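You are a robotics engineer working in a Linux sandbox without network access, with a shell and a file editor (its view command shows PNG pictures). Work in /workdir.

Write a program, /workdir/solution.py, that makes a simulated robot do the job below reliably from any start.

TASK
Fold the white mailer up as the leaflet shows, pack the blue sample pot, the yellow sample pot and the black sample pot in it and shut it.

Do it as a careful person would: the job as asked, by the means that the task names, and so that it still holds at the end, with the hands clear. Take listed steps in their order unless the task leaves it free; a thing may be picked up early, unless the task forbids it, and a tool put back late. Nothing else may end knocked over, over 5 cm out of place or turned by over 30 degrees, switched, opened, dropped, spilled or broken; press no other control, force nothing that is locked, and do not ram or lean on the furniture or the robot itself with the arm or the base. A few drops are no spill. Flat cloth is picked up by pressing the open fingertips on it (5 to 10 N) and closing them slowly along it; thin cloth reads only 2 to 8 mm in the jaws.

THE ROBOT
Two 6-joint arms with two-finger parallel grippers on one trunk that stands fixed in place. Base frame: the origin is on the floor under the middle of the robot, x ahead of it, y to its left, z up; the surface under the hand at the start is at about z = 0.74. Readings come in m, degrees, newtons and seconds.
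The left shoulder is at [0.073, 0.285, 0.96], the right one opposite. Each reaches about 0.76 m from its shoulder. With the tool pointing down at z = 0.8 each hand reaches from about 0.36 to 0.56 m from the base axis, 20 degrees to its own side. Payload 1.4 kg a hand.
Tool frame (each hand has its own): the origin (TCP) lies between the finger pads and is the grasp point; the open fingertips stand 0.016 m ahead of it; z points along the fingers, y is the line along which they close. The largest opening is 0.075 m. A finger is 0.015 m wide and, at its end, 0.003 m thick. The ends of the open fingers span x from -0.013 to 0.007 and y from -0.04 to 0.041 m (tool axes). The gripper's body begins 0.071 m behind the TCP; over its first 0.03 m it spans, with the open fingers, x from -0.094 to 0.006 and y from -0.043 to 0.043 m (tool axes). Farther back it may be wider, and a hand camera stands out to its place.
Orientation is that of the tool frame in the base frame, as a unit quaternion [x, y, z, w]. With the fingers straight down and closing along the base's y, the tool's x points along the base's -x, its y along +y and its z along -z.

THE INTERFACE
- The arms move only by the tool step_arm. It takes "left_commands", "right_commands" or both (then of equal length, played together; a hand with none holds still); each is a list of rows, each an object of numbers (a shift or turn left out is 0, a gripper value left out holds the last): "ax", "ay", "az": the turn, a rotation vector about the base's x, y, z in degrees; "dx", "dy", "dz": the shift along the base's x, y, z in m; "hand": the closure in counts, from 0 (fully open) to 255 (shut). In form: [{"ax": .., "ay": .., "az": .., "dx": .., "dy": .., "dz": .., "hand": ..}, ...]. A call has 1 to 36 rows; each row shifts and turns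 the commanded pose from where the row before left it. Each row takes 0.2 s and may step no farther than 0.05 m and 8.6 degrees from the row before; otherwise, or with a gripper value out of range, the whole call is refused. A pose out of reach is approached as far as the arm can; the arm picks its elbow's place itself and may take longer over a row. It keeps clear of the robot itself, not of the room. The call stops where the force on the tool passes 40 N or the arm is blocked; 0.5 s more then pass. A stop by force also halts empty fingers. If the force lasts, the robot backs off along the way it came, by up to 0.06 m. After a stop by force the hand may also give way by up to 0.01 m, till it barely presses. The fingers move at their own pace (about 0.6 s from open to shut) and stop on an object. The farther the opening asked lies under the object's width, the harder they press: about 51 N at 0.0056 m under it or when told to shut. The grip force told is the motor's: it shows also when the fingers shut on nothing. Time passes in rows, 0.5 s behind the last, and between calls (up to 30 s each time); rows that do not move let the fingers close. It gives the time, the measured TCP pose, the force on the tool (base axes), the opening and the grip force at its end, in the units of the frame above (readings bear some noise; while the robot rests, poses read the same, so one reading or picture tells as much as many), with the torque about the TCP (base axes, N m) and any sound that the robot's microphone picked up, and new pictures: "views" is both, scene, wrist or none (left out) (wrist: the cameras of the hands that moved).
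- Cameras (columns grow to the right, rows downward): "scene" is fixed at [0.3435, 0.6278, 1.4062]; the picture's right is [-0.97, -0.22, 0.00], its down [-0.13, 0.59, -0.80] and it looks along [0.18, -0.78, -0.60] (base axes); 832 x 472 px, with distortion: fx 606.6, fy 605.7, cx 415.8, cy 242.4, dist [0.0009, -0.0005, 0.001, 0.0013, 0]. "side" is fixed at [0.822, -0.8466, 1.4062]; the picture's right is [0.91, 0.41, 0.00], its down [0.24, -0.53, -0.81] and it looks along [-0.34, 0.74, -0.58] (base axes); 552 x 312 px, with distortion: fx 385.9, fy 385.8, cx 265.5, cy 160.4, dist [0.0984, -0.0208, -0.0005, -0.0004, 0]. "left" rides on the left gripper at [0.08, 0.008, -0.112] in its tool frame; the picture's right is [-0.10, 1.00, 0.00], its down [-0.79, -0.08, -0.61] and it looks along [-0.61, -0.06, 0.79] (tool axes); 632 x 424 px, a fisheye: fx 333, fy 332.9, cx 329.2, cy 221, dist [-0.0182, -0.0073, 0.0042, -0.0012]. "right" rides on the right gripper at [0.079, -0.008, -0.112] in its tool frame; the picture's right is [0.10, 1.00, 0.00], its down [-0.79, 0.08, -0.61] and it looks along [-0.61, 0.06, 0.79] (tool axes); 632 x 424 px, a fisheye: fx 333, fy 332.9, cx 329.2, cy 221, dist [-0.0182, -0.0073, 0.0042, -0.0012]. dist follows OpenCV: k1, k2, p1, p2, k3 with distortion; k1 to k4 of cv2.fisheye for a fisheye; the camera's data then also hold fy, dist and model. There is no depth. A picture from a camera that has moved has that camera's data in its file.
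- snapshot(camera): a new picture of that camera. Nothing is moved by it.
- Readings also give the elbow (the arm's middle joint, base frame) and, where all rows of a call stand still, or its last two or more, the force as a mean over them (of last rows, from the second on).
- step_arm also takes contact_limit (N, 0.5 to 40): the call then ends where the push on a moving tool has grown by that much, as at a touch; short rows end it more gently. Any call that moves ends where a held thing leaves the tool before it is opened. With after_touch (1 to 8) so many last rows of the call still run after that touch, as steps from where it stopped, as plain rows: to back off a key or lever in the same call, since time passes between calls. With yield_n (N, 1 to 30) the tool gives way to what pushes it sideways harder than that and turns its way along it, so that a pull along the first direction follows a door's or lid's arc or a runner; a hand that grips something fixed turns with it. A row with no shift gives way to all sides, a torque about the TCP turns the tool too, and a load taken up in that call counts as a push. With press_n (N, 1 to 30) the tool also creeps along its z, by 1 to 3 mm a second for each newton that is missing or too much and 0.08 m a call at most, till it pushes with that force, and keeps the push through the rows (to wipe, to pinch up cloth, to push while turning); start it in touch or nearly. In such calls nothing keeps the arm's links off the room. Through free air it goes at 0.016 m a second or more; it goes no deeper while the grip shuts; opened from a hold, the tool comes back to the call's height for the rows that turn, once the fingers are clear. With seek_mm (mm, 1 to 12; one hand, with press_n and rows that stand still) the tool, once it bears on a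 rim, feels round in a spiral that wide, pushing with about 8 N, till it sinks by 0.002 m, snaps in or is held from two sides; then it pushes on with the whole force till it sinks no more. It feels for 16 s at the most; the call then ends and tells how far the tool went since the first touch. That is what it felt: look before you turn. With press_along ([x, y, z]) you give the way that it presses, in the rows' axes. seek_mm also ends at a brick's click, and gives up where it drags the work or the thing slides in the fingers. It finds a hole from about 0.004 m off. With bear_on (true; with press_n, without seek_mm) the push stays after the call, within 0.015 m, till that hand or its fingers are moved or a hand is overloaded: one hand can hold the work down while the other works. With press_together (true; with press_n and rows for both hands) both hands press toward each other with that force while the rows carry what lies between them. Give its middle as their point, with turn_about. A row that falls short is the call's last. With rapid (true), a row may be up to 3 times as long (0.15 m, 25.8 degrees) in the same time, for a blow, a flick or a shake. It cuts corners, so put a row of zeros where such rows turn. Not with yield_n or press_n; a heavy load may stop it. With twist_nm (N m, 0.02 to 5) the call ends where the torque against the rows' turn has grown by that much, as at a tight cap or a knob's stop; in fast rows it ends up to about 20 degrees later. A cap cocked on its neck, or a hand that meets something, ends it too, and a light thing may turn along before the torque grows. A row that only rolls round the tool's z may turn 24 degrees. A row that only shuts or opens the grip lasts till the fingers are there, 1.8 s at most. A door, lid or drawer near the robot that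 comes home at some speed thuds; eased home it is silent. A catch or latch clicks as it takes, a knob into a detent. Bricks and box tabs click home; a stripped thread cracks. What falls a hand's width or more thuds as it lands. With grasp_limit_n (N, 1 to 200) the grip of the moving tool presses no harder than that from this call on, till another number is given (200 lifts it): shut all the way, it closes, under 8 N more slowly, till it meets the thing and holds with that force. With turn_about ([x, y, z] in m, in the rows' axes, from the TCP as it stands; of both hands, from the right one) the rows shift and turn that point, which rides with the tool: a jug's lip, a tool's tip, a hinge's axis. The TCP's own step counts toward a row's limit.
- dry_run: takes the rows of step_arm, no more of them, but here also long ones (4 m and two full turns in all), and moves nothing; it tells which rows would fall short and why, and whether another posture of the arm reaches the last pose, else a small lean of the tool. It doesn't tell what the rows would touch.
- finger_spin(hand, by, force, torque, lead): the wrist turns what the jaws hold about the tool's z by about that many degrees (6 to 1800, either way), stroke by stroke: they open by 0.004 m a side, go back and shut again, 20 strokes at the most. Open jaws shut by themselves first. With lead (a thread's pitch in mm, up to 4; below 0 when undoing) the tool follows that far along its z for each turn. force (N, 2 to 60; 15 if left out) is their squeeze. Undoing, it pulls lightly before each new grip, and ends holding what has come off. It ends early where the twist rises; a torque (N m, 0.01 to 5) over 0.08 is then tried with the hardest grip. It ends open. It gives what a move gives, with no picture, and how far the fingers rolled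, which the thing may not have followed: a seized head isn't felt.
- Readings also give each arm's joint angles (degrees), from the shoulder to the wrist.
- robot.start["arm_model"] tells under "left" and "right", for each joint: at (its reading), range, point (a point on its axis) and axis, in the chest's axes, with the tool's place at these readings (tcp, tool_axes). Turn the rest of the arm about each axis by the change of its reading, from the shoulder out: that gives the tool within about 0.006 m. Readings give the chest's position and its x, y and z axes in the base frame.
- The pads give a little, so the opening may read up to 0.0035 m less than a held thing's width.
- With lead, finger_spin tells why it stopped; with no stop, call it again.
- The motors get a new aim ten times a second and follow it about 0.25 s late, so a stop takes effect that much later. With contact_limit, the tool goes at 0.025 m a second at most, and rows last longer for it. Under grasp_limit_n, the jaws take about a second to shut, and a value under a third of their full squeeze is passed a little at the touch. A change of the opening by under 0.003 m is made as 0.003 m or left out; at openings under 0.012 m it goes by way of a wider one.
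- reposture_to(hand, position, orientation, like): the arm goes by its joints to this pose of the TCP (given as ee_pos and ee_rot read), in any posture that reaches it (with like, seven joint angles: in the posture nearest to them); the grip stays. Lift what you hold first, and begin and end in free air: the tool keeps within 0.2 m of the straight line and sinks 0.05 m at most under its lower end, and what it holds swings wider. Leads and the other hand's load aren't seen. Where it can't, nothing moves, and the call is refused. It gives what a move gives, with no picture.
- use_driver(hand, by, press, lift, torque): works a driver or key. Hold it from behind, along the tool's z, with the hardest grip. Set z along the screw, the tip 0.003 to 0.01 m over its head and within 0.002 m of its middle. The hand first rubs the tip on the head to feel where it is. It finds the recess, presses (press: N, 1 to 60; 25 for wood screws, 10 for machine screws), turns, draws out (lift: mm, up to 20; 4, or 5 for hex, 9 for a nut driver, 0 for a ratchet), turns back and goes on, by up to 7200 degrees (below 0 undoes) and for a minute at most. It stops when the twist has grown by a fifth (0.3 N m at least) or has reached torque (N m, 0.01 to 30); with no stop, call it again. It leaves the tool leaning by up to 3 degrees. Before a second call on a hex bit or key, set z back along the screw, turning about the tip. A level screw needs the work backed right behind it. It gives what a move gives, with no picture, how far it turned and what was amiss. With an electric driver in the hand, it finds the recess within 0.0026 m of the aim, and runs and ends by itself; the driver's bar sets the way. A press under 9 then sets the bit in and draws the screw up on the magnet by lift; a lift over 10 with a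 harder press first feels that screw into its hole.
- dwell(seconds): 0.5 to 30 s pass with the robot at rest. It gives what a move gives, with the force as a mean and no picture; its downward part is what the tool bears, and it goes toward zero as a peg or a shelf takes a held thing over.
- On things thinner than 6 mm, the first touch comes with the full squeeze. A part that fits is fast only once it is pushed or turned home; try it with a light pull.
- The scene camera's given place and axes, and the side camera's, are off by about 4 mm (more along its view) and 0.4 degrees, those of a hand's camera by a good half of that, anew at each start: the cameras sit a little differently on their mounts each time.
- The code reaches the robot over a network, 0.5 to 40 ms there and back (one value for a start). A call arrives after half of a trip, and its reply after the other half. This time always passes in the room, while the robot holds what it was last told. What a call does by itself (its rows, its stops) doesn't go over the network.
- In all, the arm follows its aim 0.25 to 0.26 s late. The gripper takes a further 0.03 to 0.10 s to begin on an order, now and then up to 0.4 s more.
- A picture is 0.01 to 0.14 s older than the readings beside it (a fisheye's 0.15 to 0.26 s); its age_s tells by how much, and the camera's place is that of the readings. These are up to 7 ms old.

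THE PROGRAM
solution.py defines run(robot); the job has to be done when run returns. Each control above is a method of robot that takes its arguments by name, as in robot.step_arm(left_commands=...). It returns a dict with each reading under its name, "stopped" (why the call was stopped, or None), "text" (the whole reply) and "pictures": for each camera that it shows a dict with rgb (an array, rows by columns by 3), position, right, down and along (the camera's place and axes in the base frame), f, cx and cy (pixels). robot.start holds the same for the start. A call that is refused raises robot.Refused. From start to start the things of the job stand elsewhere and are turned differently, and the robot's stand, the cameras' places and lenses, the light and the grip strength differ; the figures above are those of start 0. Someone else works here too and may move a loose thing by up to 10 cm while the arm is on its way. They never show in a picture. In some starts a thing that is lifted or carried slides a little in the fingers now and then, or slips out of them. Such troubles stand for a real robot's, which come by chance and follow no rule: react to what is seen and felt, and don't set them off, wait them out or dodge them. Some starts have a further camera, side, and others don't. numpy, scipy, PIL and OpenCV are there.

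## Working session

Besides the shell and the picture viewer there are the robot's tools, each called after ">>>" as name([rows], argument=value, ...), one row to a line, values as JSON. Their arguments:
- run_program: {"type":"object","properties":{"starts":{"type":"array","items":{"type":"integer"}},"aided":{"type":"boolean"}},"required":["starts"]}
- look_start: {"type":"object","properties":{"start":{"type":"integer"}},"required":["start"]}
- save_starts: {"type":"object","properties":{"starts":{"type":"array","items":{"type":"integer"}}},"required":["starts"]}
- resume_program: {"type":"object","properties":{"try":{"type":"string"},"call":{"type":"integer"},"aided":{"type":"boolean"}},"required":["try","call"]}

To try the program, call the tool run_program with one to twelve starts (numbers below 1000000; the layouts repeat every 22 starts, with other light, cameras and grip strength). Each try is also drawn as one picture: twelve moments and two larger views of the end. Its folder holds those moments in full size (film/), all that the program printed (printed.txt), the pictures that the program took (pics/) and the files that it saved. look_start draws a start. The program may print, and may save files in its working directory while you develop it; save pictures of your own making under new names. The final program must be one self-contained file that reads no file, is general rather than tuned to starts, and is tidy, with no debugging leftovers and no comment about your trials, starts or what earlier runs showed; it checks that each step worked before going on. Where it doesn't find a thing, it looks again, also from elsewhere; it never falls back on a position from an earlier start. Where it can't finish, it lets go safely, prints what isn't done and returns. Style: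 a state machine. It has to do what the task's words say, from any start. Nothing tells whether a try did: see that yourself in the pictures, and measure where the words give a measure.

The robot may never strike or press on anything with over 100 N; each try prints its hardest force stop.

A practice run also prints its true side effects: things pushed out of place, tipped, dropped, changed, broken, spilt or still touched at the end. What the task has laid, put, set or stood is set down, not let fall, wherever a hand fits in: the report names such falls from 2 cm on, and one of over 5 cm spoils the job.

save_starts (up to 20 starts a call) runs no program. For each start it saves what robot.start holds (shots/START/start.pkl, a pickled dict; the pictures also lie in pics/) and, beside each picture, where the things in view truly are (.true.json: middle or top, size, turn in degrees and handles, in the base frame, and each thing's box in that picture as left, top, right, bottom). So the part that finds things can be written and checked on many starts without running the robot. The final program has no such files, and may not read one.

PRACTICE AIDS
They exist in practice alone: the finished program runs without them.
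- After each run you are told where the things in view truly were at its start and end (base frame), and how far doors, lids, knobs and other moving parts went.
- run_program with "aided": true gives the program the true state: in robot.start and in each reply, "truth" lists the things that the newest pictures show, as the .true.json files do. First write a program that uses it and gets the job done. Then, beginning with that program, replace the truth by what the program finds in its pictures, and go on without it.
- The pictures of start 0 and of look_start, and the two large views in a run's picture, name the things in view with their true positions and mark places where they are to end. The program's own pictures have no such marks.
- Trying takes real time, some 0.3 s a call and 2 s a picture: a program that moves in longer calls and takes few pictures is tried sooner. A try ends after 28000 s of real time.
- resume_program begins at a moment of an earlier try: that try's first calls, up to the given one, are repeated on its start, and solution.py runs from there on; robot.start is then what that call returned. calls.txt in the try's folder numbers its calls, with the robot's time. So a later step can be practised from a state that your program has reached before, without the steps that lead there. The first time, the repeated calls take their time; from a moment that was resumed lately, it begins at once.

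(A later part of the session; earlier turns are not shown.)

```bash
cd /workdir; cat src/p4_job.py | sed -n 1,560p
```

```text
# ---------------------------------------------------------------- places on the mailer

class Cut:
    """An upright plane across a hinge, with u outward from the origin and z up from the table.

    The jaws close along u. A hand leans outward by lean; finger is 1 for the outer fingertip,
    -1 for the inner one and 0 for the middle, with the fingers gap apart.
    """

    def __init__(self, box, origin, outward, heading, pitch=0):
        self.frame = box @ Frame((*origin, 0), rz(outward))
        self.heading, self.pitch = heading - outward, pitch

    def lever(self, finger, gap):
        return TIP + [0, np.sign(tool(self.heading)[0, 1]) * finger * gap / 2, 0]

    def way(self, point, lean, finger=0, gap=0, jaws=None, push=None, pitch=None):
        axes = ry(lean) @ tool(self.heading, self.pitch if pitch is None else pitch)
        push = None if push is None else (push[0], 0, push[1])
        return way(self.frame, (point[0], 0, point[1]), axes, jaws, push,
                   lever=self.lever(finger, gap))

    def locate(self, pose, finger=0, gap=0):
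        return (self.frame.inv() @ pose @ self.lever(finger, gap))[::2]


def on_flap(angle, radius):
    """In a cut, the point of a flap at that radius from its hinge."""
    return polar(angle, radius) + [0, CARD / 2]


def on_inner_wall(outer, top, inner, radius, below):
    """In a cut, a point of the inner wall, or below its outer face, for these hinge angles."""
    slope = outer + top + inner
    return (on_flap(outer, 63) + polar(outer + top, 6.9) + polar(slope, radius)
            + polar(slope - 90, below))


LID_HINGE = np.array([61.5, 0.0, 64.5])
UPRIGHT_LID = Mailer(Frame(), {'back wall': 90}).frames()['lid']


def lowered(box, angle):
    """The mailer's frame, turned along with a lid that is lowered from upright by the angle."""
    return box @ Frame(LID_HINGE - ry(-angle) @ LID_HINGE, ry(-angle))


def under(lid):
    """The mailer's frame below such a turned one."""
    return on_table(*(lid @ LID_HINGE - rz(lid.yaw) @ LID_HINGE)[:2], lid.yaw)


def tipped(mailer, angle):
    """The mailer tipped back by the angle, so that it lies on its back wall and lid."""
    hinge, turn = PANELS['back wall'].pivot, ry(angle)
    return mailer.changed(mailer.pose @ Frame(hinge - turn @ hinge, turn), {'back wall': angle})


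def astride_lid(lid, hand, x, y, gap, jaws=None, push=None, up=68, pitch=72):
    """A hand that comes from its side of the lid, with its front fingertip at x and y."""
    m = SIDE[hand]
    axes = tool(-90 * m, pitch)
    lever = TIP - [0, np.sign(axes[0, 1]) * gap / 2, 0]
    push = None if push is None else (push[0], m * push[1], 0)
    return way(lid, (x, m * y, LID_HINGE[2] + up), axes, jaws, push, lever=lever)


def nearer_hand(point):
    return 'left' if point[1] > 0 else 'right'


def azimuth(hand, point):
    return np.degrees(np.arctan2(point[1] - 285 * SIDE[hand], point[0] - 70))


def stretch(points):
    """How far points on the table are from the nearer shoulder."""
    return np.hypot(points[..., 0] - 70, abs(points[..., 1]) - 285)


def span(pitch):
    """The stretch at which a hand with that pitch still takes a pot with ease."""
    return 468 + 4.1 * pitch


# ---------------------------------------------------------------- the job

GRASP = np.array([-5.5, 0.0, 6.0])  # where a pot's cap sits between the pads
CAP = 18.0  # the height of that point on a standing pot
TILT = 9  # at which a pot may be set down
EASY_ELBOW, STEADY_ELBOW = 62, 54  # a straighter arm is unsteady
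FULL = 200  # no limit on the squeeze
SETTLE = 6  # seconds in which a held crease takes its set
MIDDLE = (55, 0, 0)  # of the flat blank
HOME = on_table(392, 0, 0)  # where the tray is finished and packed
LIFT = 48  # of a pot that is carried over the table
BERTHS = {'blue': (22, 29, 4, 42), 'yellow': (22, -29, -4, 42), 'black': (-20, 0, 0, 20)}

# For the right hand, mirrored for the left: x, y, height, heading, pitch and roll.
CALIBRATION = [(300, -190, 140, 60, -10, 0), (390, -70, 110, 40, 5, 0), (320, -40, 70, 90, 25, -15),
               (310, 0, 90, 10, 10, 20), (390, 10, 60, 115, 25, -15), (450, -30, 70, 60, 30, 0),
               (500, -110, 60, 20, 25, -20), (510, -100, 90, 100, 10, -25),
               (410, -190, 55, 90, 20, 0), (350, -150, 100, 70, -15, 10),
               (410, -170, 60, 10, 15, 20), (440, -80, 60, 125, 15, -20),
               (350, -80, 70, -15, 0, 0)]

# For the left hand, mirrored for the right: x, y, heading and pitch.
OVERLOOKS = [(330, 260, 60, 12), (410, 330, 5, 28), (345, 300, -20, 5), (410, 250, -15, 28),
             (410, 380, 20, 28)]

# Places on the flat blank where a fingertip can press to slide it.
SPOTS = np.array([(x, m * y, 0) for m in (1, -1) for x, y in (
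    (0, 60), (-35, 125), (35, 125), (0, 190), (-92, 55), (-92, 115), (93, 55), (93, 115),
    (150, 50), (215, 50), (195, 105), (268, 40))] + [(0, 0, 0), (93, 0, 0), (185, 0, 0)], float)


class Job:
    """A state machine: each state is a method that gives the name of the next state."""
    VISITS = 10

    def __init__(self, robot):
        self.bot = Bot(robot)
        self.state = 'survey'
        self.visits = Counter()
        self.mailer = self.table = self.carrying = None
        self.pots, self.lid_in, self.packed, self.latched = {}, {}, [], []
        self.first = self.hand = 'right'
        self.holding, self.rolled, self.fast, self.put_in = set(), set(), set(), set()

    def run(self):
        while self.state != 'done':
            self.visits[self.state, self.hand] += 1
            if self.visits[self.state, self.hand] > self.VISITS:
                raise Stuck('it kept failing')
            try:
                self.state = getattr(self, self.state)()
            except Setback as setback:
                print(f'{self.state}: {setback}')
                self.let_go()

    # ------------------------------------------------------------ looking

    @property
    def box(self):
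        return on_table(*self.mailer.pose.p[:2], self.mailer.pose.yaw)

    @property
    def lid(self):
        return self.mailer.frames()['lid'] @ UPRIGHT_LID.inv()

    def angle(self, hinge):
        return self.mailer.angles[hinge]

    def lies_at(self, goal, shift, turn):
        error = self.box.twist_to(goal)
        return np.linalg.norm(error[:3]) < shift and abs(np.degrees(error[5])) < turn

    def expect(self, angles=None, pose=None):
        self.mailer = self.mailer.changed(pose, angles)

    def park(self, *hands):
        self.bot.both({hand: [way(WORLD, (330, 360 * SIDE[hand], 160), tool(0, 15), OPEN)]
                       for hand in hands}, step=45, turn=8.4)
        self.bot.check_in(hands)

    def overlook(self, x, y, heading, pitch):
        """Pictures of the whole table, with each hand over its side."""
        self.bot.both({hand: [way(WORLD, (x, m * y, 190), tool(m * heading, pitch), OPEN), PAUSE]
                       for hand, m in SIDE.items()}, step=45, turn=8.4)
        return [self.bot.picture(camera) for camera in (*HANDS, 'scene')]

    def viewpoint(self, hand, place, higher=0):
        """A pose from which the hand's camera sees that place past the fingers."""
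        heading = -60 * SIDE[hand]
        x, y = place[:2] - polar(heading, 170 + higher)
        return way(WORLD, (np.clip(x, 260, 430), y, 190 + higher), tool(heading, 28), OPEN)

    def fit(self, pictures, mailer, doubts):
        """How well the hands' pictures bear out the mailer that fits best, and that mailer."""
        loose = np.array([15, 15, 0.3, 0.003, 0.003, 0.15])
        if self.holding:
            loose[2:5] = 2, 0.03, 0.03
        elif mailer.pose.p[2] > TABLE + 5:
            loose[2:5] = 5, 0.003, 0.09
        slack = {name: 4.0 for name in set(HINGES) - self.fast if abs(mailer.angles[name]) > 5}
        slack |= dict.fromkeys(doubts, 8.0)
        mailer = refine(pictures, mailer, loose, slack, (16, 10, 6, 4, 2))[0]
        for hinge, (low, high) in doubts.items():
            mailer = scan(pictures, mailer, hinge, low, high)
        mailer = refine(pictures, mailer, loose, slack, (5, 4, 3, 2, 2))[0]
        return support(pictures[:2], mailer)[0], mailer

    def look(self, doubts=None, still=(), tilts=()):
        """Finds the mailer anew; doubts gives the ranges of the hinges that may stand anyhow.

        Hands that hold the mailer or are named in still take their pictures where they are.
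        The mailer may also have tipped back by one of the tilts.
        """
        free = [hand for hand in HANDS if hand not in self.holding and hand not in still]
        expected = self.mailer.changed(self.box)
        doubts = {name: ends for name, ends in (doubts or {}).items() if name not in self.fast}
        for higher in (0, 40, 80):
            if free:
                self.bot.both({hand: [self.viewpoint(hand, self.box.p, higher), PAUSE]
                               for hand in free}, step=45, turn=8.4)
            pictures = [self.bot.picture(hand) for hand in HANDS]
            self.bot.check_in([*free, *still])
            fits = [self.fit(pictures, expected, doubts)]
            fits += [self.fit(pictures, tipped(expected, tilt), {}) for tilt in tilts]
            if max(share for share, _ in fits) < 0.63:
                more = pictures + [self.bot.picture('scene')]
                moved = search(more, expected, 120 + 2 * higher, 30 + 2 * higher, 10)
                fits.append(self.fit(more, moved, doubts))
            share, mailer = max(fits, key=lambda fit: fit[0])
            least = 0.52
            if share < least:
                # Walls that were let go half folded may have sprung anywhere.
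                walls = {name: (max(angle - 39, 0), angle + 39)
                         for name, angle in mailer.angles.items()
                         if 'wall' in name and angle > 5 and name not in self.fast}
                least, (share, mailer) = 0.62, self.fit(pictures, mailer, walls | doubts)
            if share > least:
                self.mailer = mailer
                return pictures
        raise Setback('the mailer was not found')

    def find_packed(self):
        """Looks which of the pots that were put in the tray do stand in it."""
        pictures = self.look()
        points = grid(-90, 90, -115, 115, 1.5, POT_HEIGHT + CARD) - WORLD.p
        free, points = (abs(points[..., :2]) < [45, 70]).all(-1), self.box @ points
        self.packed = []
        for colour in POTS:
            place, score = find_pot(pictures, colour, points, 1.5, free)
            if colour in self.put_in and score > 0.19:
                self.packed.append(colour)
                free &= np.linalg.norm(points[..., :2] - place, axis=-1) > 32

    def find_pots(self):
        """Finds the pots that are not packed yet, and the table with what else stands on it."""
        points = grid(150, 800, -650, 650, 2.5, POT_HEIGHT)
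        inside = (abs(self.box.inv() @ points)[..., :2] < [70, 100]).all(-1)
        pictures = self.overlook(*OVERLOOKS[0])
        for pose in OVERLOOKS[1:]:
            pictures += self.overlook(*pose)
            table = self.table or Table(pictures, self.mailer, ())
            allowed = (table.value(table.inside, points) > 5) & (stretch(points) < 700) & ~inside
            found = {colour: find_pot(pictures, colour, points, 2.5, allowed)
                     for colour in POTS if colour not in self.packed}
            self.pots = {colour: place for colour, (place, score) in found.items() if score > 0.2}
            if all(score > 0.4 for _, score in found.values()):
                break
        if len(self.pots) < len(found):
            raise Setback('a pot was not found')
        self.table = self.table or Table(pictures, self.mailer, self.pots.values())

    # ------------------------------------------------------------ handling

    def release(self, hand, back=75):
        """Opens a hand where it is and draws it back along its fingers."""
        pose = self.bot.pose(hand)
        self.bot.move(hand, Way(pose, min(self.bot.width(hand) + 26, OPEN)), PAUSE,
                      Way(pose @ Frame((0, 0, -back))), squeeze=FULL)
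        self.holding.discard(hand)

    def let_go(self):
        """Frees both hands, one that steadies the mailer last, and takes them clear of it."""
        for hand in sorted(HANDS, key=lambda hand: hand in self.holding):
            for _ in range(2):
                try:
                    if hand == self.carrying:
                        self.carrying, pose = None, self.bot.pose(hand)
                        self.bot.move(hand, way(WORLD, (*(pose @ GRASP)[:2], CAP + CARD), pose.R,
                                                lever=GRASP), step=10)
                    self.release(hand, 60)
                    pose = self.bot.pose(hand)
                    self.bot.move(hand, Way(Frame((*pose.p[:2], max(pose.p[2], TABLE + 140)),
                                                  pose.R)))
                    self.park(hand)
                    self.bot.anchor(hand)
                    break
                except Setback as setback:
                    print(f'letting go: {setback}')
        self.holding.clear()

    def grip_card(self, hand, what, squeeze=FULL, layers=1):
        if not 0.8 < self.bot.grip(hand, squeeze) < 4 * layers + 2:
            raise Setback(f'the {what} is not in the jaws')

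    def easing(self, hand, target):
        """The little more pitch that the hand needs to be steady at target(pitch)."""
        return next((more for more in (0, 3) if self.bot.elbow(hand, target(more)) > STEADY_ELBOW),
                    6)

    def bearing(self, hand, place, least):
        """A heading, and the lowest pitch from least on, at which a hand takes a pot with ease."""
        best, most = None, 20
        for pitch in range(least, 52, 3):
            for heading in azimuth(hand, place) + np.array([0, 30, -30, 60, -60]):
                target = way(WORLD, (*place, 50), tool(heading, pitch), lever=GRASP)
                bend = self.bot.elbow(hand, target)
                if bend > EASY_ELBOW:
                    return heading, pitch
                if bend > most:
                    best, most = (heading, pitch), bend
        if best is None:
            raise Setback('a pot is out of reach')
        return best

    def pick(self, hand, colour, least):
        """Takes a pot, after a look from just above it. Gives the hand's pitch."""
        place = self.pots.pop(colour)

        def grasp(height, back=0, steeper=0, opening=None, step=None):
            return way(WORLD, (*(place - polar(heading, back)), height),
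                       tool(heading, pitch - steeper), opening, step=step, lever=GRASP)

        for _ in range(4):
            heading, pitch = self.bearing(hand, place, least)
            # A pitched hand has its camera low, so it looks from higher up.
            height, steeper = 85 + 2 * max(pitch - 25, 0), max(pitch - 39, 0)
            self.bot.move(hand, grasp(height, 20 + 3 * steeper, steeper, OPEN), *[PAUSE] * 5,
                          squeeze=FULL)
            points = grid(*place[0] + [-130, 130], *place[1] + [-130, 130], 1.5, POT_HEIGHT)
            before, (place, score) = place, find_pot([self.bot.picture(hand)], colour, points, 1.5)
            if score < 0.2:
                raise Setback(f'the {colour} pot is not where it was seen')
            if np.linalg.norm(place - before) < 20:
                break
        self.bot.move(hand, grasp(55), grasp(CAP, step=12))
        if not 20 < self.bot.grip(hand, 25) < 47:
            raise Setback(f'the {colour} pot is not in the jaws')
        self.carrying = hand
        return pitch

    def carry(self, hand, *ways):
        self.bot.move(hand, *ways)
        if self.bot.width(hand) < 20:
            self.carrying = None
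            raise Setback('the pot slipped out')

    def slide(self, path):
        """Slides the flat blank along a list of poses, as far as two fingertips can follow it."""
        spots = np.array([pose @ SPOTS for pose in path])
        on_top = (self.table.value(self.table.inside, spots) > 20) & (spots[..., 0] > 300)
        left, right = (on_top & (spots[..., 1] * m > -100)
                       & (np.linalg.norm(spots[..., :2] - [70, 285 * m], axis=2) < 490)
                       for m in (1, -1))
        apart = spots[:, :, None, 1] - spots[:, None, :, 1] > 140
        lasts = np.cumprod(left[:, :, None] & right[:, None] & apart, 0).sum(0)
        spans = np.minimum(np.linalg.norm(SPOTS[:, None] - SPOTS, axis=2), 300)
        pair = np.unravel_index(np.argmax(lasts + spans / 400), lasts.shape)
        last = lasts[pair] - 1
        if last < 1:
            raise Stuck('the blank is out of reach')

        def touch(hand, k, height=0, push=None):
            place = spots[k, pair[HANDS.index(hand)], :2]
            axes = tool(-15 * SIDE[hand], np.interp(place[0], [300, 380], [3, 15]))
            return way(WORLD, (*place, CARD + height), axes, 0, push)

        def miss(hand, k):
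            return (touch(hand, k).pose @ TIP - self.bot.pose(hand) @ TIP) * [1, 1, 0]

        down = (0, 0, -5)
        self.bot.both({hand: [touch(hand, 0, 60), touch(hand, 0, 11)] for hand in HANDS})
        self.bot.both({hand: [touch(hand, 0), touch(hand, 0, 0, down)] for hand in HANDS}, step=5)
        start = {hand: miss(hand, 0) for hand in HANDS}
        self.bot.both({hand: [touch(hand, k, 0, down) for k in range(1, last + 1)]
                       for hand in HANDS})
        for _ in range(2):
            lag = {hand: miss(hand, last) - start[hand] for hand in HANDS}
            if max(map(np.linalg.norm, lag.values())) > 4:
                self.bot.both({hand: [Way(Frame(lag[hand]) @ self.bot.aim(hand))]
                               for hand in HANDS}, step=8)
        self.bot.both({hand: [Way(self.bot.pose(hand)), touch(hand, last, 15),
                              touch(hand, last, 70)] for hand in HANDS}, step=20)
        self.expect(pose=path[last])

    def prise(self, hand, cut, length, angle):
        """Pins a flat flap's hinge under one finger, hooks its edge with the other and rolls up."""
        edge = polar(angle, length)[0] + 4
        u, lean, down = max(edge - OPEN, -8), 4 if angle < 3 else 0, (0, -20)
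        gap = edge - u
        self.bot.move(hand, cut.way((u, 75), 2, -1, gap, gap), cut.way((u, 13), 2, -1, gap))
        self.bot.move(hand, cut.way((u, CARD), lean, -1, gap),
                      cut.way((u, CARD), lean, -1, gap, push=down), step=6)
        gap = self.bot.grip(hand, 12)
        pin = (cut.locate(self.bot.pose(hand), -1, gap)[0], CARD)
        for roll, turn, squeeze in ((15, 2.5, 7), (36, 5, 12)):
            pitch = roll / 3.6
            self.bot.move(hand, jaws(0), cut.way(pin, -roll, -1, gap, None, down, pitch),
                          turn=turn, squeeze=squeeze)
            gap = self.bot.width(hand)
            if gap < length - 7:
                break
        self.bot.move(hand, cut.way(pin, -roll, -1, gap, OPEN, down, pitch),
                      cut.way(pin, -0.7 * roll, -1, OPEN, None, (0, -10), pitch),
                      cut.way((pin[0], 8), -0.5 * roll, -1, OPEN, pitch=pitch),
                      cut.way((pin[0], 45), 0, -1, OPEN), PAUSE, squeeze=FULL)

    def bend(self, hand, cut, length, angle, to, rest, pitch, hold):
        """Takes a raised flap by its faces, bends it over and lets it spring back to rest."""
        cut.pitch, gap = pitch, 28
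        lean = min(50, 90 - angle)
        along, across = polar(90 - lean), polar(180 - lean)
        edge = on_flap(angle, length) + polar(angle - 90, CARD / 2) - 2 * across
        lowest = 4.5 + 5.5 * np.sin(np.radians(pitch)) * along[1]
        depth = min((edge[1] - lowest) / along[1], length - 20)
        self.bot.move(hand, cut.way(edge + 22 * along + [0, 15], lean, 1, gap, gap),
                      cut.way(edge + 12 * along, lean, 1, gap))
        self.bot.move(hand, cut.way(edge - depth * along, lean, 1, gap), step=8)
        self.bot.move(hand, *[
            cut.way(on_flap(angle + (90 - lean - angle) * share, length) - depth * along
                    + (1 - share) * across * gap / 2, lean, jaws=gap)
            for share, gap in ((0, 18), (0.15, 10), (0.4, 3), (0.7, 0), (1, 0), (1, 0))],
            squeeze=FULL)
        if self.bot.width(hand) < 0.8:
            raise Setback('the flap is not in the jaws')
        radius = length - depth
        for start, end, lag, press, more in ((90 - lean, 90, 5, 5, 0),
                                             (90, to, (to - 90) / 5, 7, 5)):
            self.bot.move(hand, *[
                cut.way(on_flap(a, radius), 90 - a - lag * share, push=(0, -press),
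                        pitch=pitch + more)
                for share in np.linspace(0.2, 1, 5) for a in [start + (end - start) * share]],
                turn=5)
        if hold:
            self.bot.wait(hold)
        self.bot.move(hand, *[cut.way(on_flap(a, radius), 90 - a)
                              for a in np.linspace(to, rest, 4)[1:]], jaws(24), PAUSE)
        clear = on_flap(rest, length + 25)
        self.bot.move(hand, cut.way(clear, 90 - rest), cut.way(clear + [0, 30], 0))

    def crease(self, hinge, hand, place, length, to, enough, pitch, hold):
        """Creases a flap that starts flat on the table, till it rests at enough degrees."""
        rest = (0.647 if hold else 0.57) * (to - 12)
        self.look({hinge: (0, 100)})
        for _ in range(7):
            angle, cut = self.angle(hinge), Cut(self.box, *place)
            if angle >= enough:
                return
            if angle < 17:
                self.prise(hand, cut, length, max(angle, 0))
                self.expect({hinge: angle + 10})
                self.look({hinge: (0, 45)}, still=[hand])
            else:
                self.park(OTHER[hand])
                self.bend(hand, cut, length, angle, to, rest, pitch, hold)
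                self.expect({hinge: rest})
                self.look({hinge: (0, 110)})
        raise Setback(f'the {hinge} does not stay up')

    def at_front_wall(self, box, hand, height, opening=None, push=None, step=None):
        m = SIDE[hand]
        return way(box, (-61.5, 62 * m, height), tool(-90 * m, 30), opening, push, step)

    def hold_front_wall(self, hand):
        if hand not in self.holding:
            self.bot.move(hand, self.at_front_wall(self.box, hand, 110, 34),
                          self.at_front_wall(self.box, hand, 38, step=15))
            self.grip_card(hand, 'front wall')
            self.holding.add(hand)

    def hold_side_wall(self, hand):
        """Holds the mailer down by a finished side."""
        def at(back=0, opening=None, push=None, step=None):
            x, z = np.array([25, 28]) + polar(132, back)
            return way(self.box, (x, 89.8 * SIDE[hand], z), tool(0, 42), opening, push, step)

        self.bot.move(hand, at(85, 35), at(step=15))
        self.grip_card(hand, 'side wall', 40, layers=3)
        self.holding.add(hand)
        self.bot.move(hand, at(push=(0, 0, -9)), step=10)

    def drag_down(self, hand):
        """Pinches the double wall and drags it down, with one squeeze after another."""
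        cut = Cut(self.box, (-24, 93.2 * SIDE[hand]), 90 * SIDE[hand], 0, 20)
        hold = Way(self.bot.aim(OTHER[hand]))
        for squeeze in (11, 14, 8, 18, 6):
            self.bot.grip(hand, squeeze)
            u, z = cut.locate(self.bot.pose(hand))
            try:
                # Rocking makes the outer pad slip, so that the inner one draws the tabs down.
                self.bot.move(hand, *[
                    cut.way((u, z - drop), 0, push=(0, -press), pitch=pitch) for drop, press, pitch
                    in ((5, 10, 20), (8, 15, 13), (10, 16, 21), (11, 16, 14))], step=5, turn=3)
            except Setback:
                # A stop by force does no harm here, but it ends the other hand's press too.
                self.bot.move(OTHER[hand], hold, step=10)
            self.bot.move(hand, cut.way((u, cut.locate(self.bot.pose(hand))[1] + 4), 0))
            if self.bot.clicks >= 2:
                break
            self.bot.move(hand, jaws(14), PAUSE, cut.way((u, 28), 0), squeeze=FULL)
        self.bot.move(hand, jaws(26), PAUSE, cut.way((u, 110), 0), squeeze=FULL)

    def held_lid(self, hand):
        return self.bot.pose(hand) @ self.lid_in[hand]

    def grip_lid(self, hand):
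        self.grip_card(hand, 'lid', layers=3)
        lid = self.held_lid(OTHER[hand]) if OTHER[hand] in self.holding else self.lid
        self.lid_in[hand] = self.bot.pose(hand).inv() @ lid
        self.holding.add(hand)
        self.bot.relax(hand)

    def bend_wing(self, hand):
        """Takes a flat wing by its faces and bends it in, while the other hand holds the lid."""
        m, lid = SIDE[hand], self.held_lid(OTHER[hand])
        start = max(self.angle(hand + ' wing'), 0)

        def at(angle, radius=32, opening=None, step=None):
            x, y = np.array([61.5, 82]) + polar(90 + angle, radius)
            height = LID_HINGE[2] + 66 + (radius - 32) / np.tan(np.radians(66))
            return way(lid, (x, m * y, height), tool(m * (angle - 90), 66), opening, step=step)

        self.bot.move(hand, at(start, 100, 28), at(start, step=20))
        self.grip_card(hand, 'wing', 20)
        self.bot.move(hand, *[at(angle) for angle in np.linspace(start, 108, 9)[1:]], turn=6)
        self.bot.move(hand, at(91), at(73), at(56), jaws(24), PAUSE, at(56, 90), squeeze=FULL)

    def pinch_wings(self, lid, *hands):
        """Sweeps bent wings flat on the lid with a fingertip, and keeps hold of wing and lid."""
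        def sweep(*stages, **options):
            self.bot.both({hand: [astride_lid(lid, hand, x, y, gap, gap * (gap > 4), (0, -push))
                                  for x, y, gap, push in stages] + [PAUSE] for hand in hands},
                          **options)

        sweep((48, 168, 24, 0), (48, 165, 64, 0), (48, 122, 64, 0), squeeze=FULL)
        sweep((39, 105, 64, 0), (34, 92, 64, 0.8), (32, 82, 60, 2.2), (33, 71, 52, 3.2),
              (35, 60, 42, 4), (38, 52, 28, 4), (43, 48, 20, 3.5), (48, 46, 14, 2.5), step=7)
        sweep((57, 46, 4, 1.5), step=6, squeeze=10)
        for hand in hands:
            self.expect({hand + ' wing': 172})
            self.grip_lid(hand)

    def swing_lid(self, box, angle):
        """Turns the lid that the right hand holds about its hinge."""
        grip = self.lid_in['right'].inv()
        self.bot.move('right', *[Way(lowered(box, shut) @ grip)
                                 for shut in np.linspace(self.angle('lid'), angle, 7)[1:]], turn=4)
        self.expect({'lid': angle}, box)

    def leave_lid(self, hand, x=42.5, gap=26):
        """Opens a hand on the lid, with its front finger at x, and draws it out sideways."""
        lid = self.held_lid(hand)
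        y = abs((lid.inv() @ self.bot.pose(hand) @ TIP)[1])
        self.bot.move(hand, astride_lid(lid, hand, x, y, gap, gap), PAUSE,
                      astride_lid(lid, hand, x, 110, gap)._replace(step=12),
                      astride_lid(lid, hand, x, 150, gap, up=85, pitch=55), squeeze=FULL)
        self.holding.discard(hand)

    def workplace(self, y, x=380):
        return on_table(min(x, self.table.far - 315), y, 0)

    def sweep(self):
        """The poses by which the flat blank gets sideways, keeping short of what stands behind."""
        m = 1 if wrap(self.box.yaw) > 0 else -1
        goal = on_table(min(400, self.table.far - 255), -90 * m, 90 * m)
        path = [self.box.toward(goal, share, MIDDLE) for share in np.linspace(0, 1, 11)]
```

```bash
cd /workdir; sed -n 1,42p runs/114_start102/log.txt | cut -c1-200
```

```text
#0 t=0 real=0 == survey right
   #1 l(332 361 162) o(0 15 0.3) e(2 0 2) F(0 0 1) w74.9 r(329 -362 159) o(-0 15 -0.2) e(-1 -2 -1) F(-2 1 0) w74.9
#2 t=2 real=12 == calibrate right
   #3 l(33 -201 188) o(63 28 -0.2) e(-2 -1 -2) F(0 -1 -0) w74.9
   #5 l(109 -154 188) o(63 28 -0.5) e(-2 -3 -1) F(-1 -2 -1) w74.9
   #7 l(185 -106 189) o(63 28 -0.4) e(-1 -3 -0) F(-1 -2 -0) w74.9
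   #9 l(77 -181 139) o(63 -10 -0.1) e(-0 -2 -1) F(-0 -2 -1) w0.0
   #11 l(122 -42 109) o(83 5 0.1) e(-6 -3 1) F(-1 -9 -0) w74.9
   #13 l(188 -81 69) o(34 25 14.7) e(-3 -1 -1) F(0 1 0) w0.0
   #15 l(229 -67 90) o(113 11 -19.9) e(-1 -0 0) F(-0 -1 0) w74.9
   #17 l(195 5 61) o(8 25 15.0) e(-0 -1 1) F(-0 -2 1) w0.0
   #19 l(132 34 71) o(63 30 0.0) e(2 -0 1) F(1 -2 0) w74.9
   #21 l(35 34 61) o(103 25 19.6) e(0 1 1) F(0 -2 1) w0.0
   #23 l(37 44 84) o(23 10 24.6) e(-1 -2 -6) F(1 0 -1) w74.9
   #25 l(16 -89 54) o(33 20 0.0) e(-1 -2 -1) F(-1 1 -1) w0.0
   #27 l(83 -115 101) o(53 -15 -9.8) e(-0 0 1) F(-1 -2 -0) w74.9
   #29 l(33 -77 58) o(113 15 -19.8) e(-1 -1 -2) F(0 4 -2) w0.0
   #31 l(91 -1 62) o(-1 15 20.2) e(-1 0 2) F(0 -0 1) w74.5
   #33 l(142 -77 69) o(138 0 0.2) e(-1 -0 -1) F(2 -6 -0) w0.0
   #35 l(-84 -244 159) o(123 15 0.4) e(-3 2 -1) F(-4 3 2) w74.9
   #36 r(433 60 190) o(-177 28 0.0) e(1 1 -0) F(-0 1 -0) w74.9
   #38 r(361 9 191) o(-177 28 0.3) e(4 -0 1) F(1 -0 -1) w74.9
   #40 r(286 -39 188) o(-177 28 0.2) e(5 1 -2) F(1 -0 -0) w74.9
   #42 r(395 30 139) o(-177 -9 0.1) e(-0 1 -1) F(0 -0 -0) w0.0
   #44 r(248 40 109) o(163 5 -0.3) e(2 1 -1) F(1 -1 -1) w74.9
   #46 r(261 -35 69) o(-147 25 -14.6) e(1 2 -1) F(-1 -0 -0) w0.0
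   #48 r(232 -67 91) o(134 11 19.9) e(1 0 1) F(2 -1 0) w74.9
   #50 r(180 -5 59) o(-122 25 -14.8) e(1 1 -1) F(2 -1 0) w0.0
   #52 r(179 66 70) o(-176 30 0.1) e(-1 -1 0) F(2 -1 0) w74.9
   #54 r(218 153 63) o(143 26 -19.6) e(-1 0 3) F(0 1 1) w0.0
   #56 r(208 156 84) o(-137 10 -24.4) e(2 0 -6) F(0 -1 0) w74.9
   #58 r(336 123 54) o(-147 20 -0.1) e(0 2 -1) F(-1 1 -0) w0.0
   #60 r(335 50 100) o(-167 -15 10.0) e(0 1 0) F(2 -1 -0) w74.9
   #62 r(320 109 56) o(133 15 19.8) e(1 -0 -4) F(-1 0 0) w0.0
   #64 r(226 87 61) o(-112 15 -20.1) e(-1 1 1) F(-0 0 0) w74.9
   #66 r(275 13 68) o(108 1 0.3) e(-1 2 -2) F(-1 0 0) w0.0
   #68 r(523 145 158) o(123 15 0.1) e(2 -2 -2) F(-3 4 -1) w74.9
  cal 10/5.5 3/0.6 1/0.3 5/1.0 3/0.2 3/0.2 1/0.2 2/0.2 2/0.1 1/0.1 1/0.1 1/0.1 2/0.3 1/0.2 1/0.0 2/0.3 13/3.5 4/0.6 1/0.2 1/0.2
  gauge (-13 6)
#68 t=103 real=151 == survey right
   #69 l(-85 -245 160) o(124 15 0.2) e(-4 2 -0) F(0 1 1) w74.9 r(523 145 159) o(123 15 0.1) e(1 -2 -1) F(-1 1 1) w74.9
#70 t=104 real=158 == calibrate right
```

```bash
cd /workdir; cat src/p4_job.py | sed -n 560,1060p
```

```text
        path = [self.box.toward(goal, share, MIDDLE) for share in np.linspace(0, 1, 11)]
        limit = max(self.table.far - 20, (self.box @ OUTLINE)[:, 0].max())
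        return [Frame((min(limit - (pose @ OUTLINE)[:, 0].max(), 0), 0, 0)) @ pose for pose in path]

    def out_of_the_way(self, points, colour, margin=0):
        """Where a pot is clear of the blank and the hands at work, and within reach for packing."""
        x, y = points[..., 0] - margin, abs(points[..., 1]) - margin
        clear = (x > 370) & (y > np.interp(x, [460, 480, 530, 560], [405, 345, 345, 300]))
        for pose in self.sweep():
            flat = pose.inv() @ points
            clear &= ~np.any([within(panel, flat, 40 + margin) for panel in PANELS.values()], 0)
        return clear & (stretch(points) < span(BERTHS[colour][3]) - margin)

    # ------------------------------------------------------------ states

    def survey(self):
        """Finds the flat blank."""
        self.park(*HANDS)
        pictures = [self.bot.picture('scene')]
        for pose in [None] + OVERLOOKS:
            pictures += self.overlook(*pose) if pose else []
            mailer = search(pictures, Mailer(on_table(440, 30, 0)), 256, 180, 16)
            self.mailer = refine(pictures, mailer, [30, 30, 0.1, 0.001, 0.001, 0.2], {},
                                 (24, 16, 10, 6, 4, 2, 2))[0]
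            share, count = support(pictures, self.mailer)
            if share > 0.6 and count > 150:
                self.expect(dict.fromkeys(HINGES, 0.0), self.box)
                return 'calibrate'
        raise Stuck('the mailer was not found')

    def calibrate(self):
        """Learns where the hands truly are from their cameras' views of the blank."""
        fixed = [0.01] * 3 + [1e-4] * 3
        for hand in HANDS:
            arm, m, good = self.bot.arms[hand], -SIDE[hand], 0
            arm.forget()
            targets = [way(WORLD, (x, m * y, z), tool(m * heading, pitch, m * roll), OPEN * (k % 2))
                       for k, (x, y, z, heading, pitch, roll) in enumerate(CALIBRATION)]
            views = [self.viewpoint(hand, np.array([390, 90 * m * k])) for k in (-1, 0, 1)]
            for target in views + targets:
                self.bot.move(hand, target, PAUSE, PAUSE)
                picture = self.bot.picture(hand)
                for reaches in ((12, 8, 5, 3, 2, 2), (45, 30, 30, 20, 12, 8, 5, 3, 2, 2)):
                    mailer, twists, remaining = refine([picture], self.mailer, fixed,
                                                       dict.fromkeys(HINGES, 0.3), reaches)
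                    share, count = support([picture], mailer)
                    if share > 0.85 and count > 40:
                        arm.learn(self.bot.camera_effects(hand), twists[0], remaining[0])
                        good += 1
                        break
            self.park(hand)
            if good < 7:
                return 'survey'
        before = self.box
        self.look()
        return 'clear_pots' if self.lies_at(before, 4, 1.2) else 'survey'

    def clear_pots(self):
        """Sets aside one pot that stands where the blank or the hands will pass."""
        self.find_pots()
        for colour in sorted(self.pots, key=lambda colour: self.pots[colour][0]):
            place = self.pots[colour]
            if self.out_of_the_way(np.r_[place, TABLE], colour):
                continue
            points = Table.POINTS
            good = (self.out_of_the_way(points, colour, 12) & (self.table.room > 35)
                    & (points[..., 1] * place[1] > 0) & (stretch(points) < span(15)))
            for other in self.pots.keys() - {colour}:
                good &= np.linalg.norm(points[..., :2] - self.pots[other], axis=-1) > 78
            if not good.any():
                continue
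            goal = min(points[good][:, :2], key=lambda p: np.hypot(p[0] - 585, abs(p[1]) - 395))
            hand = nearer_hand(place)
            heading, pitch = self.bearing(hand, goal, 15)
            axes = tool(heading, max(pitch, self.pick(hand, colour, max(pitch - TILT, 15))))

            def over(height, step=None):
                return way(WORLD, (*goal, CAP + height), axes, step=step, lever=GRASP)

            self.carry(hand, Way(Frame((0, 0, LIFT)) @ self.bot.pose(hand)), over(LIFT))
            self.carry(hand, over(-1, step=10))
            self.carrying = None
            self.bot.move(hand, jaws(OPEN), PAUSE, over(80), squeeze=FULL)
            return 'clear_pots'
        return 'turn_blank'

    def turn_blank(self):
        """Slides the blank sideways on, so that one hand reaches each of its ends."""
        self.look()
        path = self.sweep()
        if not self.lies_at(path[-1], 18, 7):
            self.slide(path)
            return 'turn_blank'
        self.first = self.hand = 'right' if self.box.yaw > 0 else 'left'
        return 'raise_front_wall'

    def raise_front_wall(self):
        m = -SIDE[self.first]
        self.crease('front wall', self.first, ((-61.5, 35 * m), 180, -90 * m), 62.8,
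                    to=143, enough=78, pitch=20, hold=SETTLE)
        return 'face_mailer'

    def face_mailer(self):
        """Tows the mailer round by its front wall till that faces the robot."""
        if self.visits['face_mailer', self.hand] > 1:
            self.look()
        hand, m, box = self.first, -SIDE[self.first], self.box
        goal = self.workplace(-75 * m) @ Frame(R=rz(3 * m))
        if self.lies_at(goal, 25, 9):
            return 'fold_back_ear'
        corner = np.array([-61.5, -70 * m, 38])
        pitch = self.easing(hand, lambda pitch: way(box, corner, tool(-90 * m, pitch)))

        def at(pose, height=0, opening=None, step=None):
            return way(pose, corner + [0, 0, height], tool(-90 * m, pitch), opening, step=step)

        self.park(OTHER[hand])
        self.bot.move(hand, at(box, 70, 40), at(box, step=15))
        self.grip_card(hand, 'front wall')
        self.bot.move(hand, *[at(box.toward(goal, share, corner))
                              for share in np.linspace(0, 1, 7)[1:]], step=15, turn=5)
        self.bot.move(hand, jaws(30), PAUSE, at(goal, 70))
        self.expect(pose=goal)
        return 'face_mailer'

    def fold_back_ear(self):
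        m = SIDE[self.hand]
        self.crease(self.hand + ' back ear', self.hand, ((88, 90 * m), 90 * m, 0), 56,
                    to=143, enough=76, pitch=23, hold=SETTLE)
        return 'fold_front_ear'

    def fold_front_ear(self):
        hand, m, hinge = self.hand, SIDE[self.hand], self.hand + ' front ear'
        if self.visits['fold_front_ear', hand] > 1:
            self.look({hinge: (0, 110)})
        start, box = self.angle(hinge) + 8, self.box
        if start > 86:
            return 'crease_side_flap'

        def at(angle, height=34, opening=None, behind=0):
            place = np.array([-61.5, 90 * m]) + polar(m * (90 - angle + behind), 36)
            axes = tool(m * (90 - angle), np.interp(angle, [60, 150], [0, 25]))
            return way(box, (*place, height), axes, opening)

        self.hold_front_wall(OTHER[hand])
        self.bot.move(hand, at(start, 110, 40, 18), at(start, behind=18)._replace(step=15))
        self.bot.move(hand, at(start, opening=0), PAUSE, PAUSE, squeeze=FULL)
        if self.bot.width(hand) < 0.8:
            raise Setback('the ear is not in the jaws')
        self.bot.move(hand, *[at(angle) for angle in np.linspace(start, 150, 12)[1:]])
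        self.bot.wait(SETTLE)
        self.bot.move(hand, *[at(angle) for angle in np.linspace(150, 86, 5)[1:]],
                      jaws(24), PAUSE, at(86, 110))
        self.expect({hinge: 86})
        return 'fold_front_ear'

    def crease_side_flap(self):
        """Tips the mailer to get a finger under a side flap, and breaks that one's creases."""
        hand, holder, m = self.hand, OTHER[self.hand], SIDE[self.hand]
        outer, top = hand + ' outer wall', hand + ' wall top'
        if self.visits['crease_side_flap', hand] > 1:
            self.look({outer: (0, 75), top: (0, 60)})
        if self.angle(outer) > 30:
            return 'shift_mailer'
        self.hold_front_wall(holder)
        box = self.box
        cut = Cut(box, (-35, 93.2 * m), 90 * m, 0, 10)

        def push(outer, top, inner, lean, force=0, radius=32):
            return cut.way(on_inner_wall(outer, top, inner, radius, 4), lean,
                           push=polar(outer + top + inner + 90, force))

        def wall(height, push=None, step=None):
            return self.at_front_wall(box, holder, height, push=push, step=step)

        self.bot.both({hand: [cut.way((150, 110), 30, jaws=0), cut.way((152, 30), 50),
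                              cut.way((146, 9), 50)], holder: [wall(74, step=8)]})
        self.bot.move(hand, cut.way((116, 8), 50), step=10)
        self.bot.both({hand: [push(angle, 0, 0, 50, 0, radius)
                              for angle, radius in ((8, 42), (14, 38), (20, 34), (26, 32))],
                       holder: [wall(62), wall(50), wall(38), wall(38, (0, 0, -11))]})
        self.bot.move(hand, push(40, 5, 4, 50, 1), push(55, 6, 5, 42, 1), push(72, 6, 5, 32, 1),
                      push(90, 7, 6, 22, 2), step=12)
        for angles, force in (((20, 12), 4), ((40, 10), 4), ((62, 9), 3)):
            self.bot.move(hand, push(90, *angles, 20, force), step=6)
        self.bot.move(hand, push(85, 40, 0, 20), push(65, 30, 0, 30), push(45, 25, 0, 35),
                      push(25, 25, 0, 35, radius=42), cut.way((185, 130), 30))
        self.bot.move(holder, wall(38))
        self.expect({outer: 46, top: 20})
        self.park(hand)
        return 'crease_side_flap'

    def shift_mailer(self):
        """Tows the mailer over to the other hand's side, or to the middle when both are done."""
        holder, m, last = OTHER[self.hand], -SIDE[self.hand], self.hand != self.first
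        goal = self.workplace(15 * m, 358) if last else self.workplace(90 * m)
        if not self.holding:
            self.look()
            self.hold_front_wall(holder)
        self.park(self.hand)
        self.bot.move(holder, self.at_front_wall(goal, holder, 38), step=15)
        self.bot.move(holder, jaws(30), PAUSE, self.at_front_wall(goal, holder, 110))
        self.holding.clear()
        self.expect(pose=goal)
        self.hand = holder
        return 'raise_back_wall' if last else 'fold_back_ear'

    def raise_back_wall(self):
        """Raises the back wall by its ears, hand over hand, and holds it upright."""
        self.look({'back wall': (0, 90)}, tilts=(8, 20, 32, 44))
        if self.mailer.pose.p[2] > TABLE + 5:
            # It lies on its lid, so the ears stand as on the flat blank.
            self.expect({'back wall': 0}, self.mailer.frames()['back wall'])
        box, start = self.box, max(self.angle('back wall'), 0)
        first, holder = self.hand, OTHER[self.hand]

        def ear(hand, angle, pitch, opening=None, back=0, press=0, splay=0, step=None):
            x, z = on_flap(angle, 27) + polar(angle + 90, 34) + polar(90 + pitch, back)
            corner = box @ Frame((61.5, 90 * SIDE[hand], 0), rz(-splay * SIDE[hand]))
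            return way(corner, (x, 0, z), tool(0, pitch), opening, (0, 0, -press), step)

        def take(hand, angle, pitch):
            self.bot.move(hand, ear(hand, angle, pitch + 9, 35, 80),
                          ear(hand, angle, pitch, step=15))
            self.grip_card(hand, 'ear')
            self.holding.add(hand)

        if start < 40:
            self.park(holder)
            more = self.easing(first, lambda more: ear(first, start, start + more))
            take(first, start, start + more)
            self.bot.move(first, *[ear(first, angle, angle + more, press=2)
                                   for angle in np.linspace(start, 44, 5)[1:]], turn=5)
            start = 44
            if np.linalg.norm(self.bot.pose(first) @ TIP - ear(first, 44, 44).pose @ TIP) > 22:
                raise Setback('the ear has slid in the jaws')
        take(holder, start, start - 47)
        if first in self.holding:
            self.bot.move(first, jaws(30), PAUSE, ear(first, 44, 35, back=70))
            self.holding.discard(first)
        self.park(first)
        path = []
        # The ear ends splayed, which leaves room for the other wrist.
        for share, press, splay in ((0.25, 3, 0), (0.5, 4, 0), (0.75, 6, 3), (1, 10, 5)):
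            angle, box = start + (92 - start) * share, self.box.toward(HOME, share)
            path.append(ear(holder, angle, min(angle - 47, 42), press=press, splay=splay))
        self.bot.move(holder, *path, turn=5)
        self.expect({'back wall': 90}, HOME)
        return 'roll_side'

    def roll_side(self):
        """Rolls a side flap over the ears and down inside, and stays astride it."""
        hand, m = self.hand, SIDE[self.hand]
        if not self.holding:
            if not self.latched:
                return 'raise_back_wall'
            self.look()
            self.hold_side_wall(OTHER[hand])
        self.look({'back wall': (45, 93)} | {side + ' outer wall': (12, 90) for side in HANDS})
        if self.angle('back wall') < 78:
            raise Setback('the back wall is not upright')
        cut = Cut(self.box, (-24, 93.2 * m), 90 * m, 0, 20)

        def push(outer, top, inner, lean, gap=0, force=0):
            point = on_inner_wall(outer, top, inner, 35, CARD / 2 if gap else 4)
            return cut.way(point, lean, -1, gap, gap, polar(outer + top + inner + 90, force))

        if hand in self.rolled:
            # The flap has sprung back curled: stand it up between the open jaws.
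            self.bot.move(hand, cut.way((64, 120), 0, 1, OPEN, OPEN), cut.way((64, 52), 0, 1, OPEN),
                          squeeze=FULL)
            self.bot.move(hand, cut.way((2, 52), 0, 1, OPEN), cut.way((2, 56), 25, 1, OPEN),
                          cut.way((2, 56), 25, 1, 44, 44), step=10, turn=5)
        else:
            below = np.clip(self.angle(hand + ' outer wall') - 12, 8, 28)
            self.bot.move(hand, cut.way((185, 130), 35, jaws=0), push(below, 25, 0, 40),
                          squeeze=FULL)
            self.bot.move(hand, push(45, 28, 0, 40), push(65, 32, 2, 35), push(88, 40, 4, 30, 0, 1),
                          step=12)
            self.bot.move(hand, push(90, 58, 8, 12, 40, 1.5), push(90, 88, 10, 0, 64, 2),
                          push(90, 95, 25, 0, 60, 3), step=6, turn=4)
        self.rolled.add(hand)
        self.expect({hand + ' wall top': 50, hand + ' inner wall': 62})
        self.bot.move(hand, push(90, 95, 42, 0, 44, 2), step=6, turn=4)
        self.bot.move(hand, *[cut.way((8, z), 0, 1, gap, gap, (0, -3))
                              for z, gap in ((24, 40), (7, 38))], step=6)
        if cut.locate(self.bot.pose(hand))[1] > 35:
            raise Setback('the inner wall does not go down')
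        self.bot.move(hand, *[cut.way((u, z), 0, 1, gap, gap) for u, z, gap in (
            (4, 8, 30), (2, 12, 24), (2.5, 18, 16))], PAUSE, step=6)
        return 'latch_side'

    def latch_side(self):
        """Drags the inner wall down till its tabs click, and frees both hands."""
        hand = self.hand
        if self.holding:
            self.drag_down(hand)
            if self.bot.clicks < 2:
                raise Setback('the tabs did not click home')
            self.park(hand)
            self.release(OTHER[hand])
        if self.bot.clicks < 2:
            return 'roll_side'
        angles = {hand + ' outer wall': 90, hand + ' wall top': 85, hand + ' inner wall': 95,
                  hand + ' front ear': 90, hand + ' back ear': 90,
                  'front wall': 90, 'back wall': 90}
        self.expect(angles)
        self.fast |= angles.keys()
        self.latched.append(hand)
        self.hand, self.bot.clicks = OTHER[hand], 0
        return 'roll_side' if len(self.latched) < 2 else 'pack_pots'

    def pack_pots(self):
        """Puts the next pot in."""
        self.find_packed()
        if len(self.packed) == len(POTS):
            return 'take_lid'
        colour = next(colour for colour in POTS if colour not in self.packed)
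        if colour not in self.pots:
            self.find_pots()
        self.park(*HANDS)
        hand, (x, y, heading, pitch) = nearer_hand(self.pots[colour]), BERTHS[colour]
        pitch = max(pitch, self.pick(hand, colour, pitch) - TILT)

        def at(height, y=y, back=0, step=None):
            return way(self.box, (x - back, y, CAP + CARD + height), tool(heading, pitch),
                       step=step, lever=GRASP)

        beside = 240 * SIDE[hand]
        self.carry(hand, Way(Frame((0, 0, LIFT)) @ self.bot.pose(hand)), at(LIFT, beside, 10))
        self.put_in.add(colour)
        # High enough for a pot that has slid down to the fingertips.
        self.carry(hand, at(100, 0.8 * beside, 10), PAUSE, at(100, back=8))
        self.carry(hand, at(30, back=4, step=15))
        self.carry(hand, at(8, back=3, step=8), at(-1, step=4))
        self.carrying = None
        self.bot.move(hand, jaws(50), PAUSE, at(30, back=2, step=10), at(78, back=4),
                      at(100, back=30), squeeze=FULL)
        return 'pack_pots'

    def bring_home(self):
        """Tows a tray that has strayed back to where both hands reach its lid."""
        self.look()
        box, hand = self.box, OTHER[nearer_hand(self.box.p)]

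        def at(pose, height=40, opening=None, step=None):
            return way(pose, (-61.5, 30 * SIDE[hand], height), tool(-90 * SIDE[hand], 30), opening,
                       step=step)

        self.park(*HANDS)
        self.bot.move(hand, at(box, 110, 30), at(box, step=15))
        self.grip_card(hand, 'front wall')
        self.bot.move(hand, at(box.toward(HOME, 0.5)), at(HOME), step=12, turn=4)
        self.bot.move(hand, jaws(26), PAUSE, at(HOME, 110))
        self.expect(pose=HOME)
        return 'pack_pots'

    def take_lid(self):
        """Takes hold of the lid with the right hand."""
        self.look({'lid': (-15, min(self.angle('lid') + 30, 90)), 'right wing': (0, 110),
                   'left wing': (0, 110)})
        lid = self.lid
        if self.angle('lid') > 66:
            return 'shut_lid'
        if self.angle('lid') < 15 and not self.lies_at(HOME, 45, 15):
            return 'bring_home'
        self.park(*HANDS)
        if self.angle('right wing') > 25:
            self.pinch_wings(lid, *HANDS)
            return 'check_wings'
        self.bot.move('right', astride_lid(lid, 'right', 46.5, 175, 30, 30, up=90),
                      astride_lid(lid, 'right', 46.5, 145, 30),
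                      astride_lid(lid, 'right', 46.5, 64, 30)._replace(step=20))
        self.grip_lid('right')
        return 'fold_wings'

    def fold_wings(self):
        """Folds each wing while the other hand holds the lid."""
        if not self.holding:
            return 'take_lid'
        for hand in HANDS:
            if hand in self.holding:
                self.leave_lid(hand)
            if self.angle(hand + ' wing') < 25:
                self.bend_wing(hand)
            self.pinch_wings(self.held_lid(OTHER[hand]), hand)
        return 'check_wings'

    def check_wings(self):
        """Leaves the lid to the right hand, and sees that both wings are folded."""
        if not self.holding:
            return 'take_lid'
        # A deeper or higher grip would stand in the tuck flap's way.
        grip = astride_lid(self.held_lid('left'), 'right', 51, 62, 14, up=66)
        self.bot.move('right', jaws(14), PAUSE, grip, PAUSE, step=8, squeeze=FULL)
        self.bot.make_up('right', grip)
        self.grip_lid('right')
        self.leave_lid('left')
        self.swing_lid(under(self.held_lid('right')), 0)
        self.expect({'left wing': 103})
        self.look({'right wing': (0, 175), 'left wing': (0, 115)})
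        self.lid_in['right'] = self.bot.pose('right').inv() @ self.lid
        if self.angle('right wing') > 150 and self.angle('left wing') > 88:
            return 'tuck_in'
        self.park('left')
        return 'fold_wings'

    def tuck_in(self):
        """Lowers the lid, bends the tuck flap behind the front wall and lets the wall keep it."""
        if not self.holding:
            return 'take_lid'
        box, bias = on_table(440, 50, 12), np.zeros(3)
        grip = self.lid_in['right'].inv()

        def on_tuck_flap(lid, angle, off=3, radius=34):
            x, z = np.array([61.5, 184]) + polar(90 + angle, radius) + polar(angle, off)
            return lid @ (x, -35, z)

        def stage(shut, angle, pitch, force=0, off=3, radius=34):
            lid = lowered(box, shut)
            point, pose = on_tuck_flap(lid, angle, off, radius), lid @ grip
            push = -force * lid.R @ np.insert(polar(angle), 1, 0)
            brace = -(push @ box.R[:, 0]) * box.R[:, 0]
            return (way(Frame(), point + bias, box.R @ tool(0, pitch), 0, push),
                    Way(pose, force=brace, lever=pose.inv() @ point))

        def advance(*stages):
            left, right = zip(*[stage(*values) for values in stages])
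            self.bot.both({'left': left, 'right': right}, step=12)
            error = (on_tuck_flap(self.held_lid('right'), stages[-1][1])
                     - self.bot.pose('left') @ TIP)
            bias[:] += error - (error @ box.R[:, 1]) * box.R[:, 1]
            if np.linalg.norm(bias) > 45:
                raise Setback('the tuck flap does not bend')

        self.park('left')
        self.bot.move('right', *[Way(lowered(self.box.toward(box, share), self.angle('lid')) @ grip)
                                 for share in (0.33, 0.67, 1)], step=12)
        self.swing_lid(box, 58)
        self.expect({'tuck flap': 45})
        self.bot.move('left', way(box, (-70, 140, 190), tool(0, 10), 0),
                      stage(57, 0, 10, off=30)[0], stage(57, 0, 10)[0]._replace(step=10))
        advance((57, 20, 12, 1.2), (57, 40, 15, 2))
        advance((57, 60, 20, 2.6), (57, 80, 30, 3.3), (57, 100, 40, 4.5))
        for _ in range(2):
            advance((57, 125, 50, 5))
        advance((63, 125, 50, 5), (69, 121, 50, 5))
        bias[:] = 0
        advance((70, 100, 50, 1), (70, 95, 50, 0, 18, 29))
        self.expect({'lid': 69, 'tuck flap': 103}, under(self.held_lid('right')))
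        return 'shut_lid'

    def shut_lid(self):
        """Takes the lid over with a fingertip and presses it home."""
        box = self.box

        def on_lid(shut, off=0, press=0, step=None):
            return way(Frame(), lowered(box, shut) @ (63 + off, 0, LID_HINGE[2] + 98),
                       box.R @ tool(0, 15), 0, (0, 0, -press), step)

        if self.holding:
            self.bot.move('left', way(box, (-75, 0, 125), tool(0, 30)), on_lid(70, 15),
                          on_lid(70, press=1.5, step=6))
            self.leave_lid('right', 49, 36)
        else:
            self.bot.move('left', on_lid(self.angle('lid'), 50), on_lid(self.angle('lid'), 10))
        self.bot.move('left', *[on_lid(shut, press=2) for shut in (75, 80, 85)],
                      on_lid(90, press=8), step=5)
        self.bot.wait(SETTLE)
        self.bot.move('left', on_lid(90), on_lid(90, 20), on_lid(90, 70), step=10)
        self.expect({'lid': 90, 'tuck flap': 90, 'left wing': 100, 'right wing': 100})
        return 'check'

    def check(self):
        """Sees that the lid stays down with the wings inside, and presses it again if in doubt."""
        self.bot.wait(SETTLE)
        self.look({'lid': (30, 93), 'left wing': (-36, 102), 'right wing': (-36, 102)})
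        self.park(*HANDS)
        if self.angle('lid') < 66:
            self.expect({'tuck flap': 55})
            return 'take_lid'
        if min(self.angle(hand + ' wing') for hand in HANDS) < 0:
            raise Stuck('a wing has stayed outside')
        enough = 86 if self.visits['check', self.hand] == 1 else 79
        return 'done' if self.angle('lid') > enough else 'shut_lid'


def run(robot):
    job = Job(robot)
    try:
        job.run()
        print('The mailer is folded, packed and shut.')
    except (Stuck, robot.Refused) as reason:
        print(f'Not done, from the step {job.state} on: {reason}.')
        job.let_go()
```

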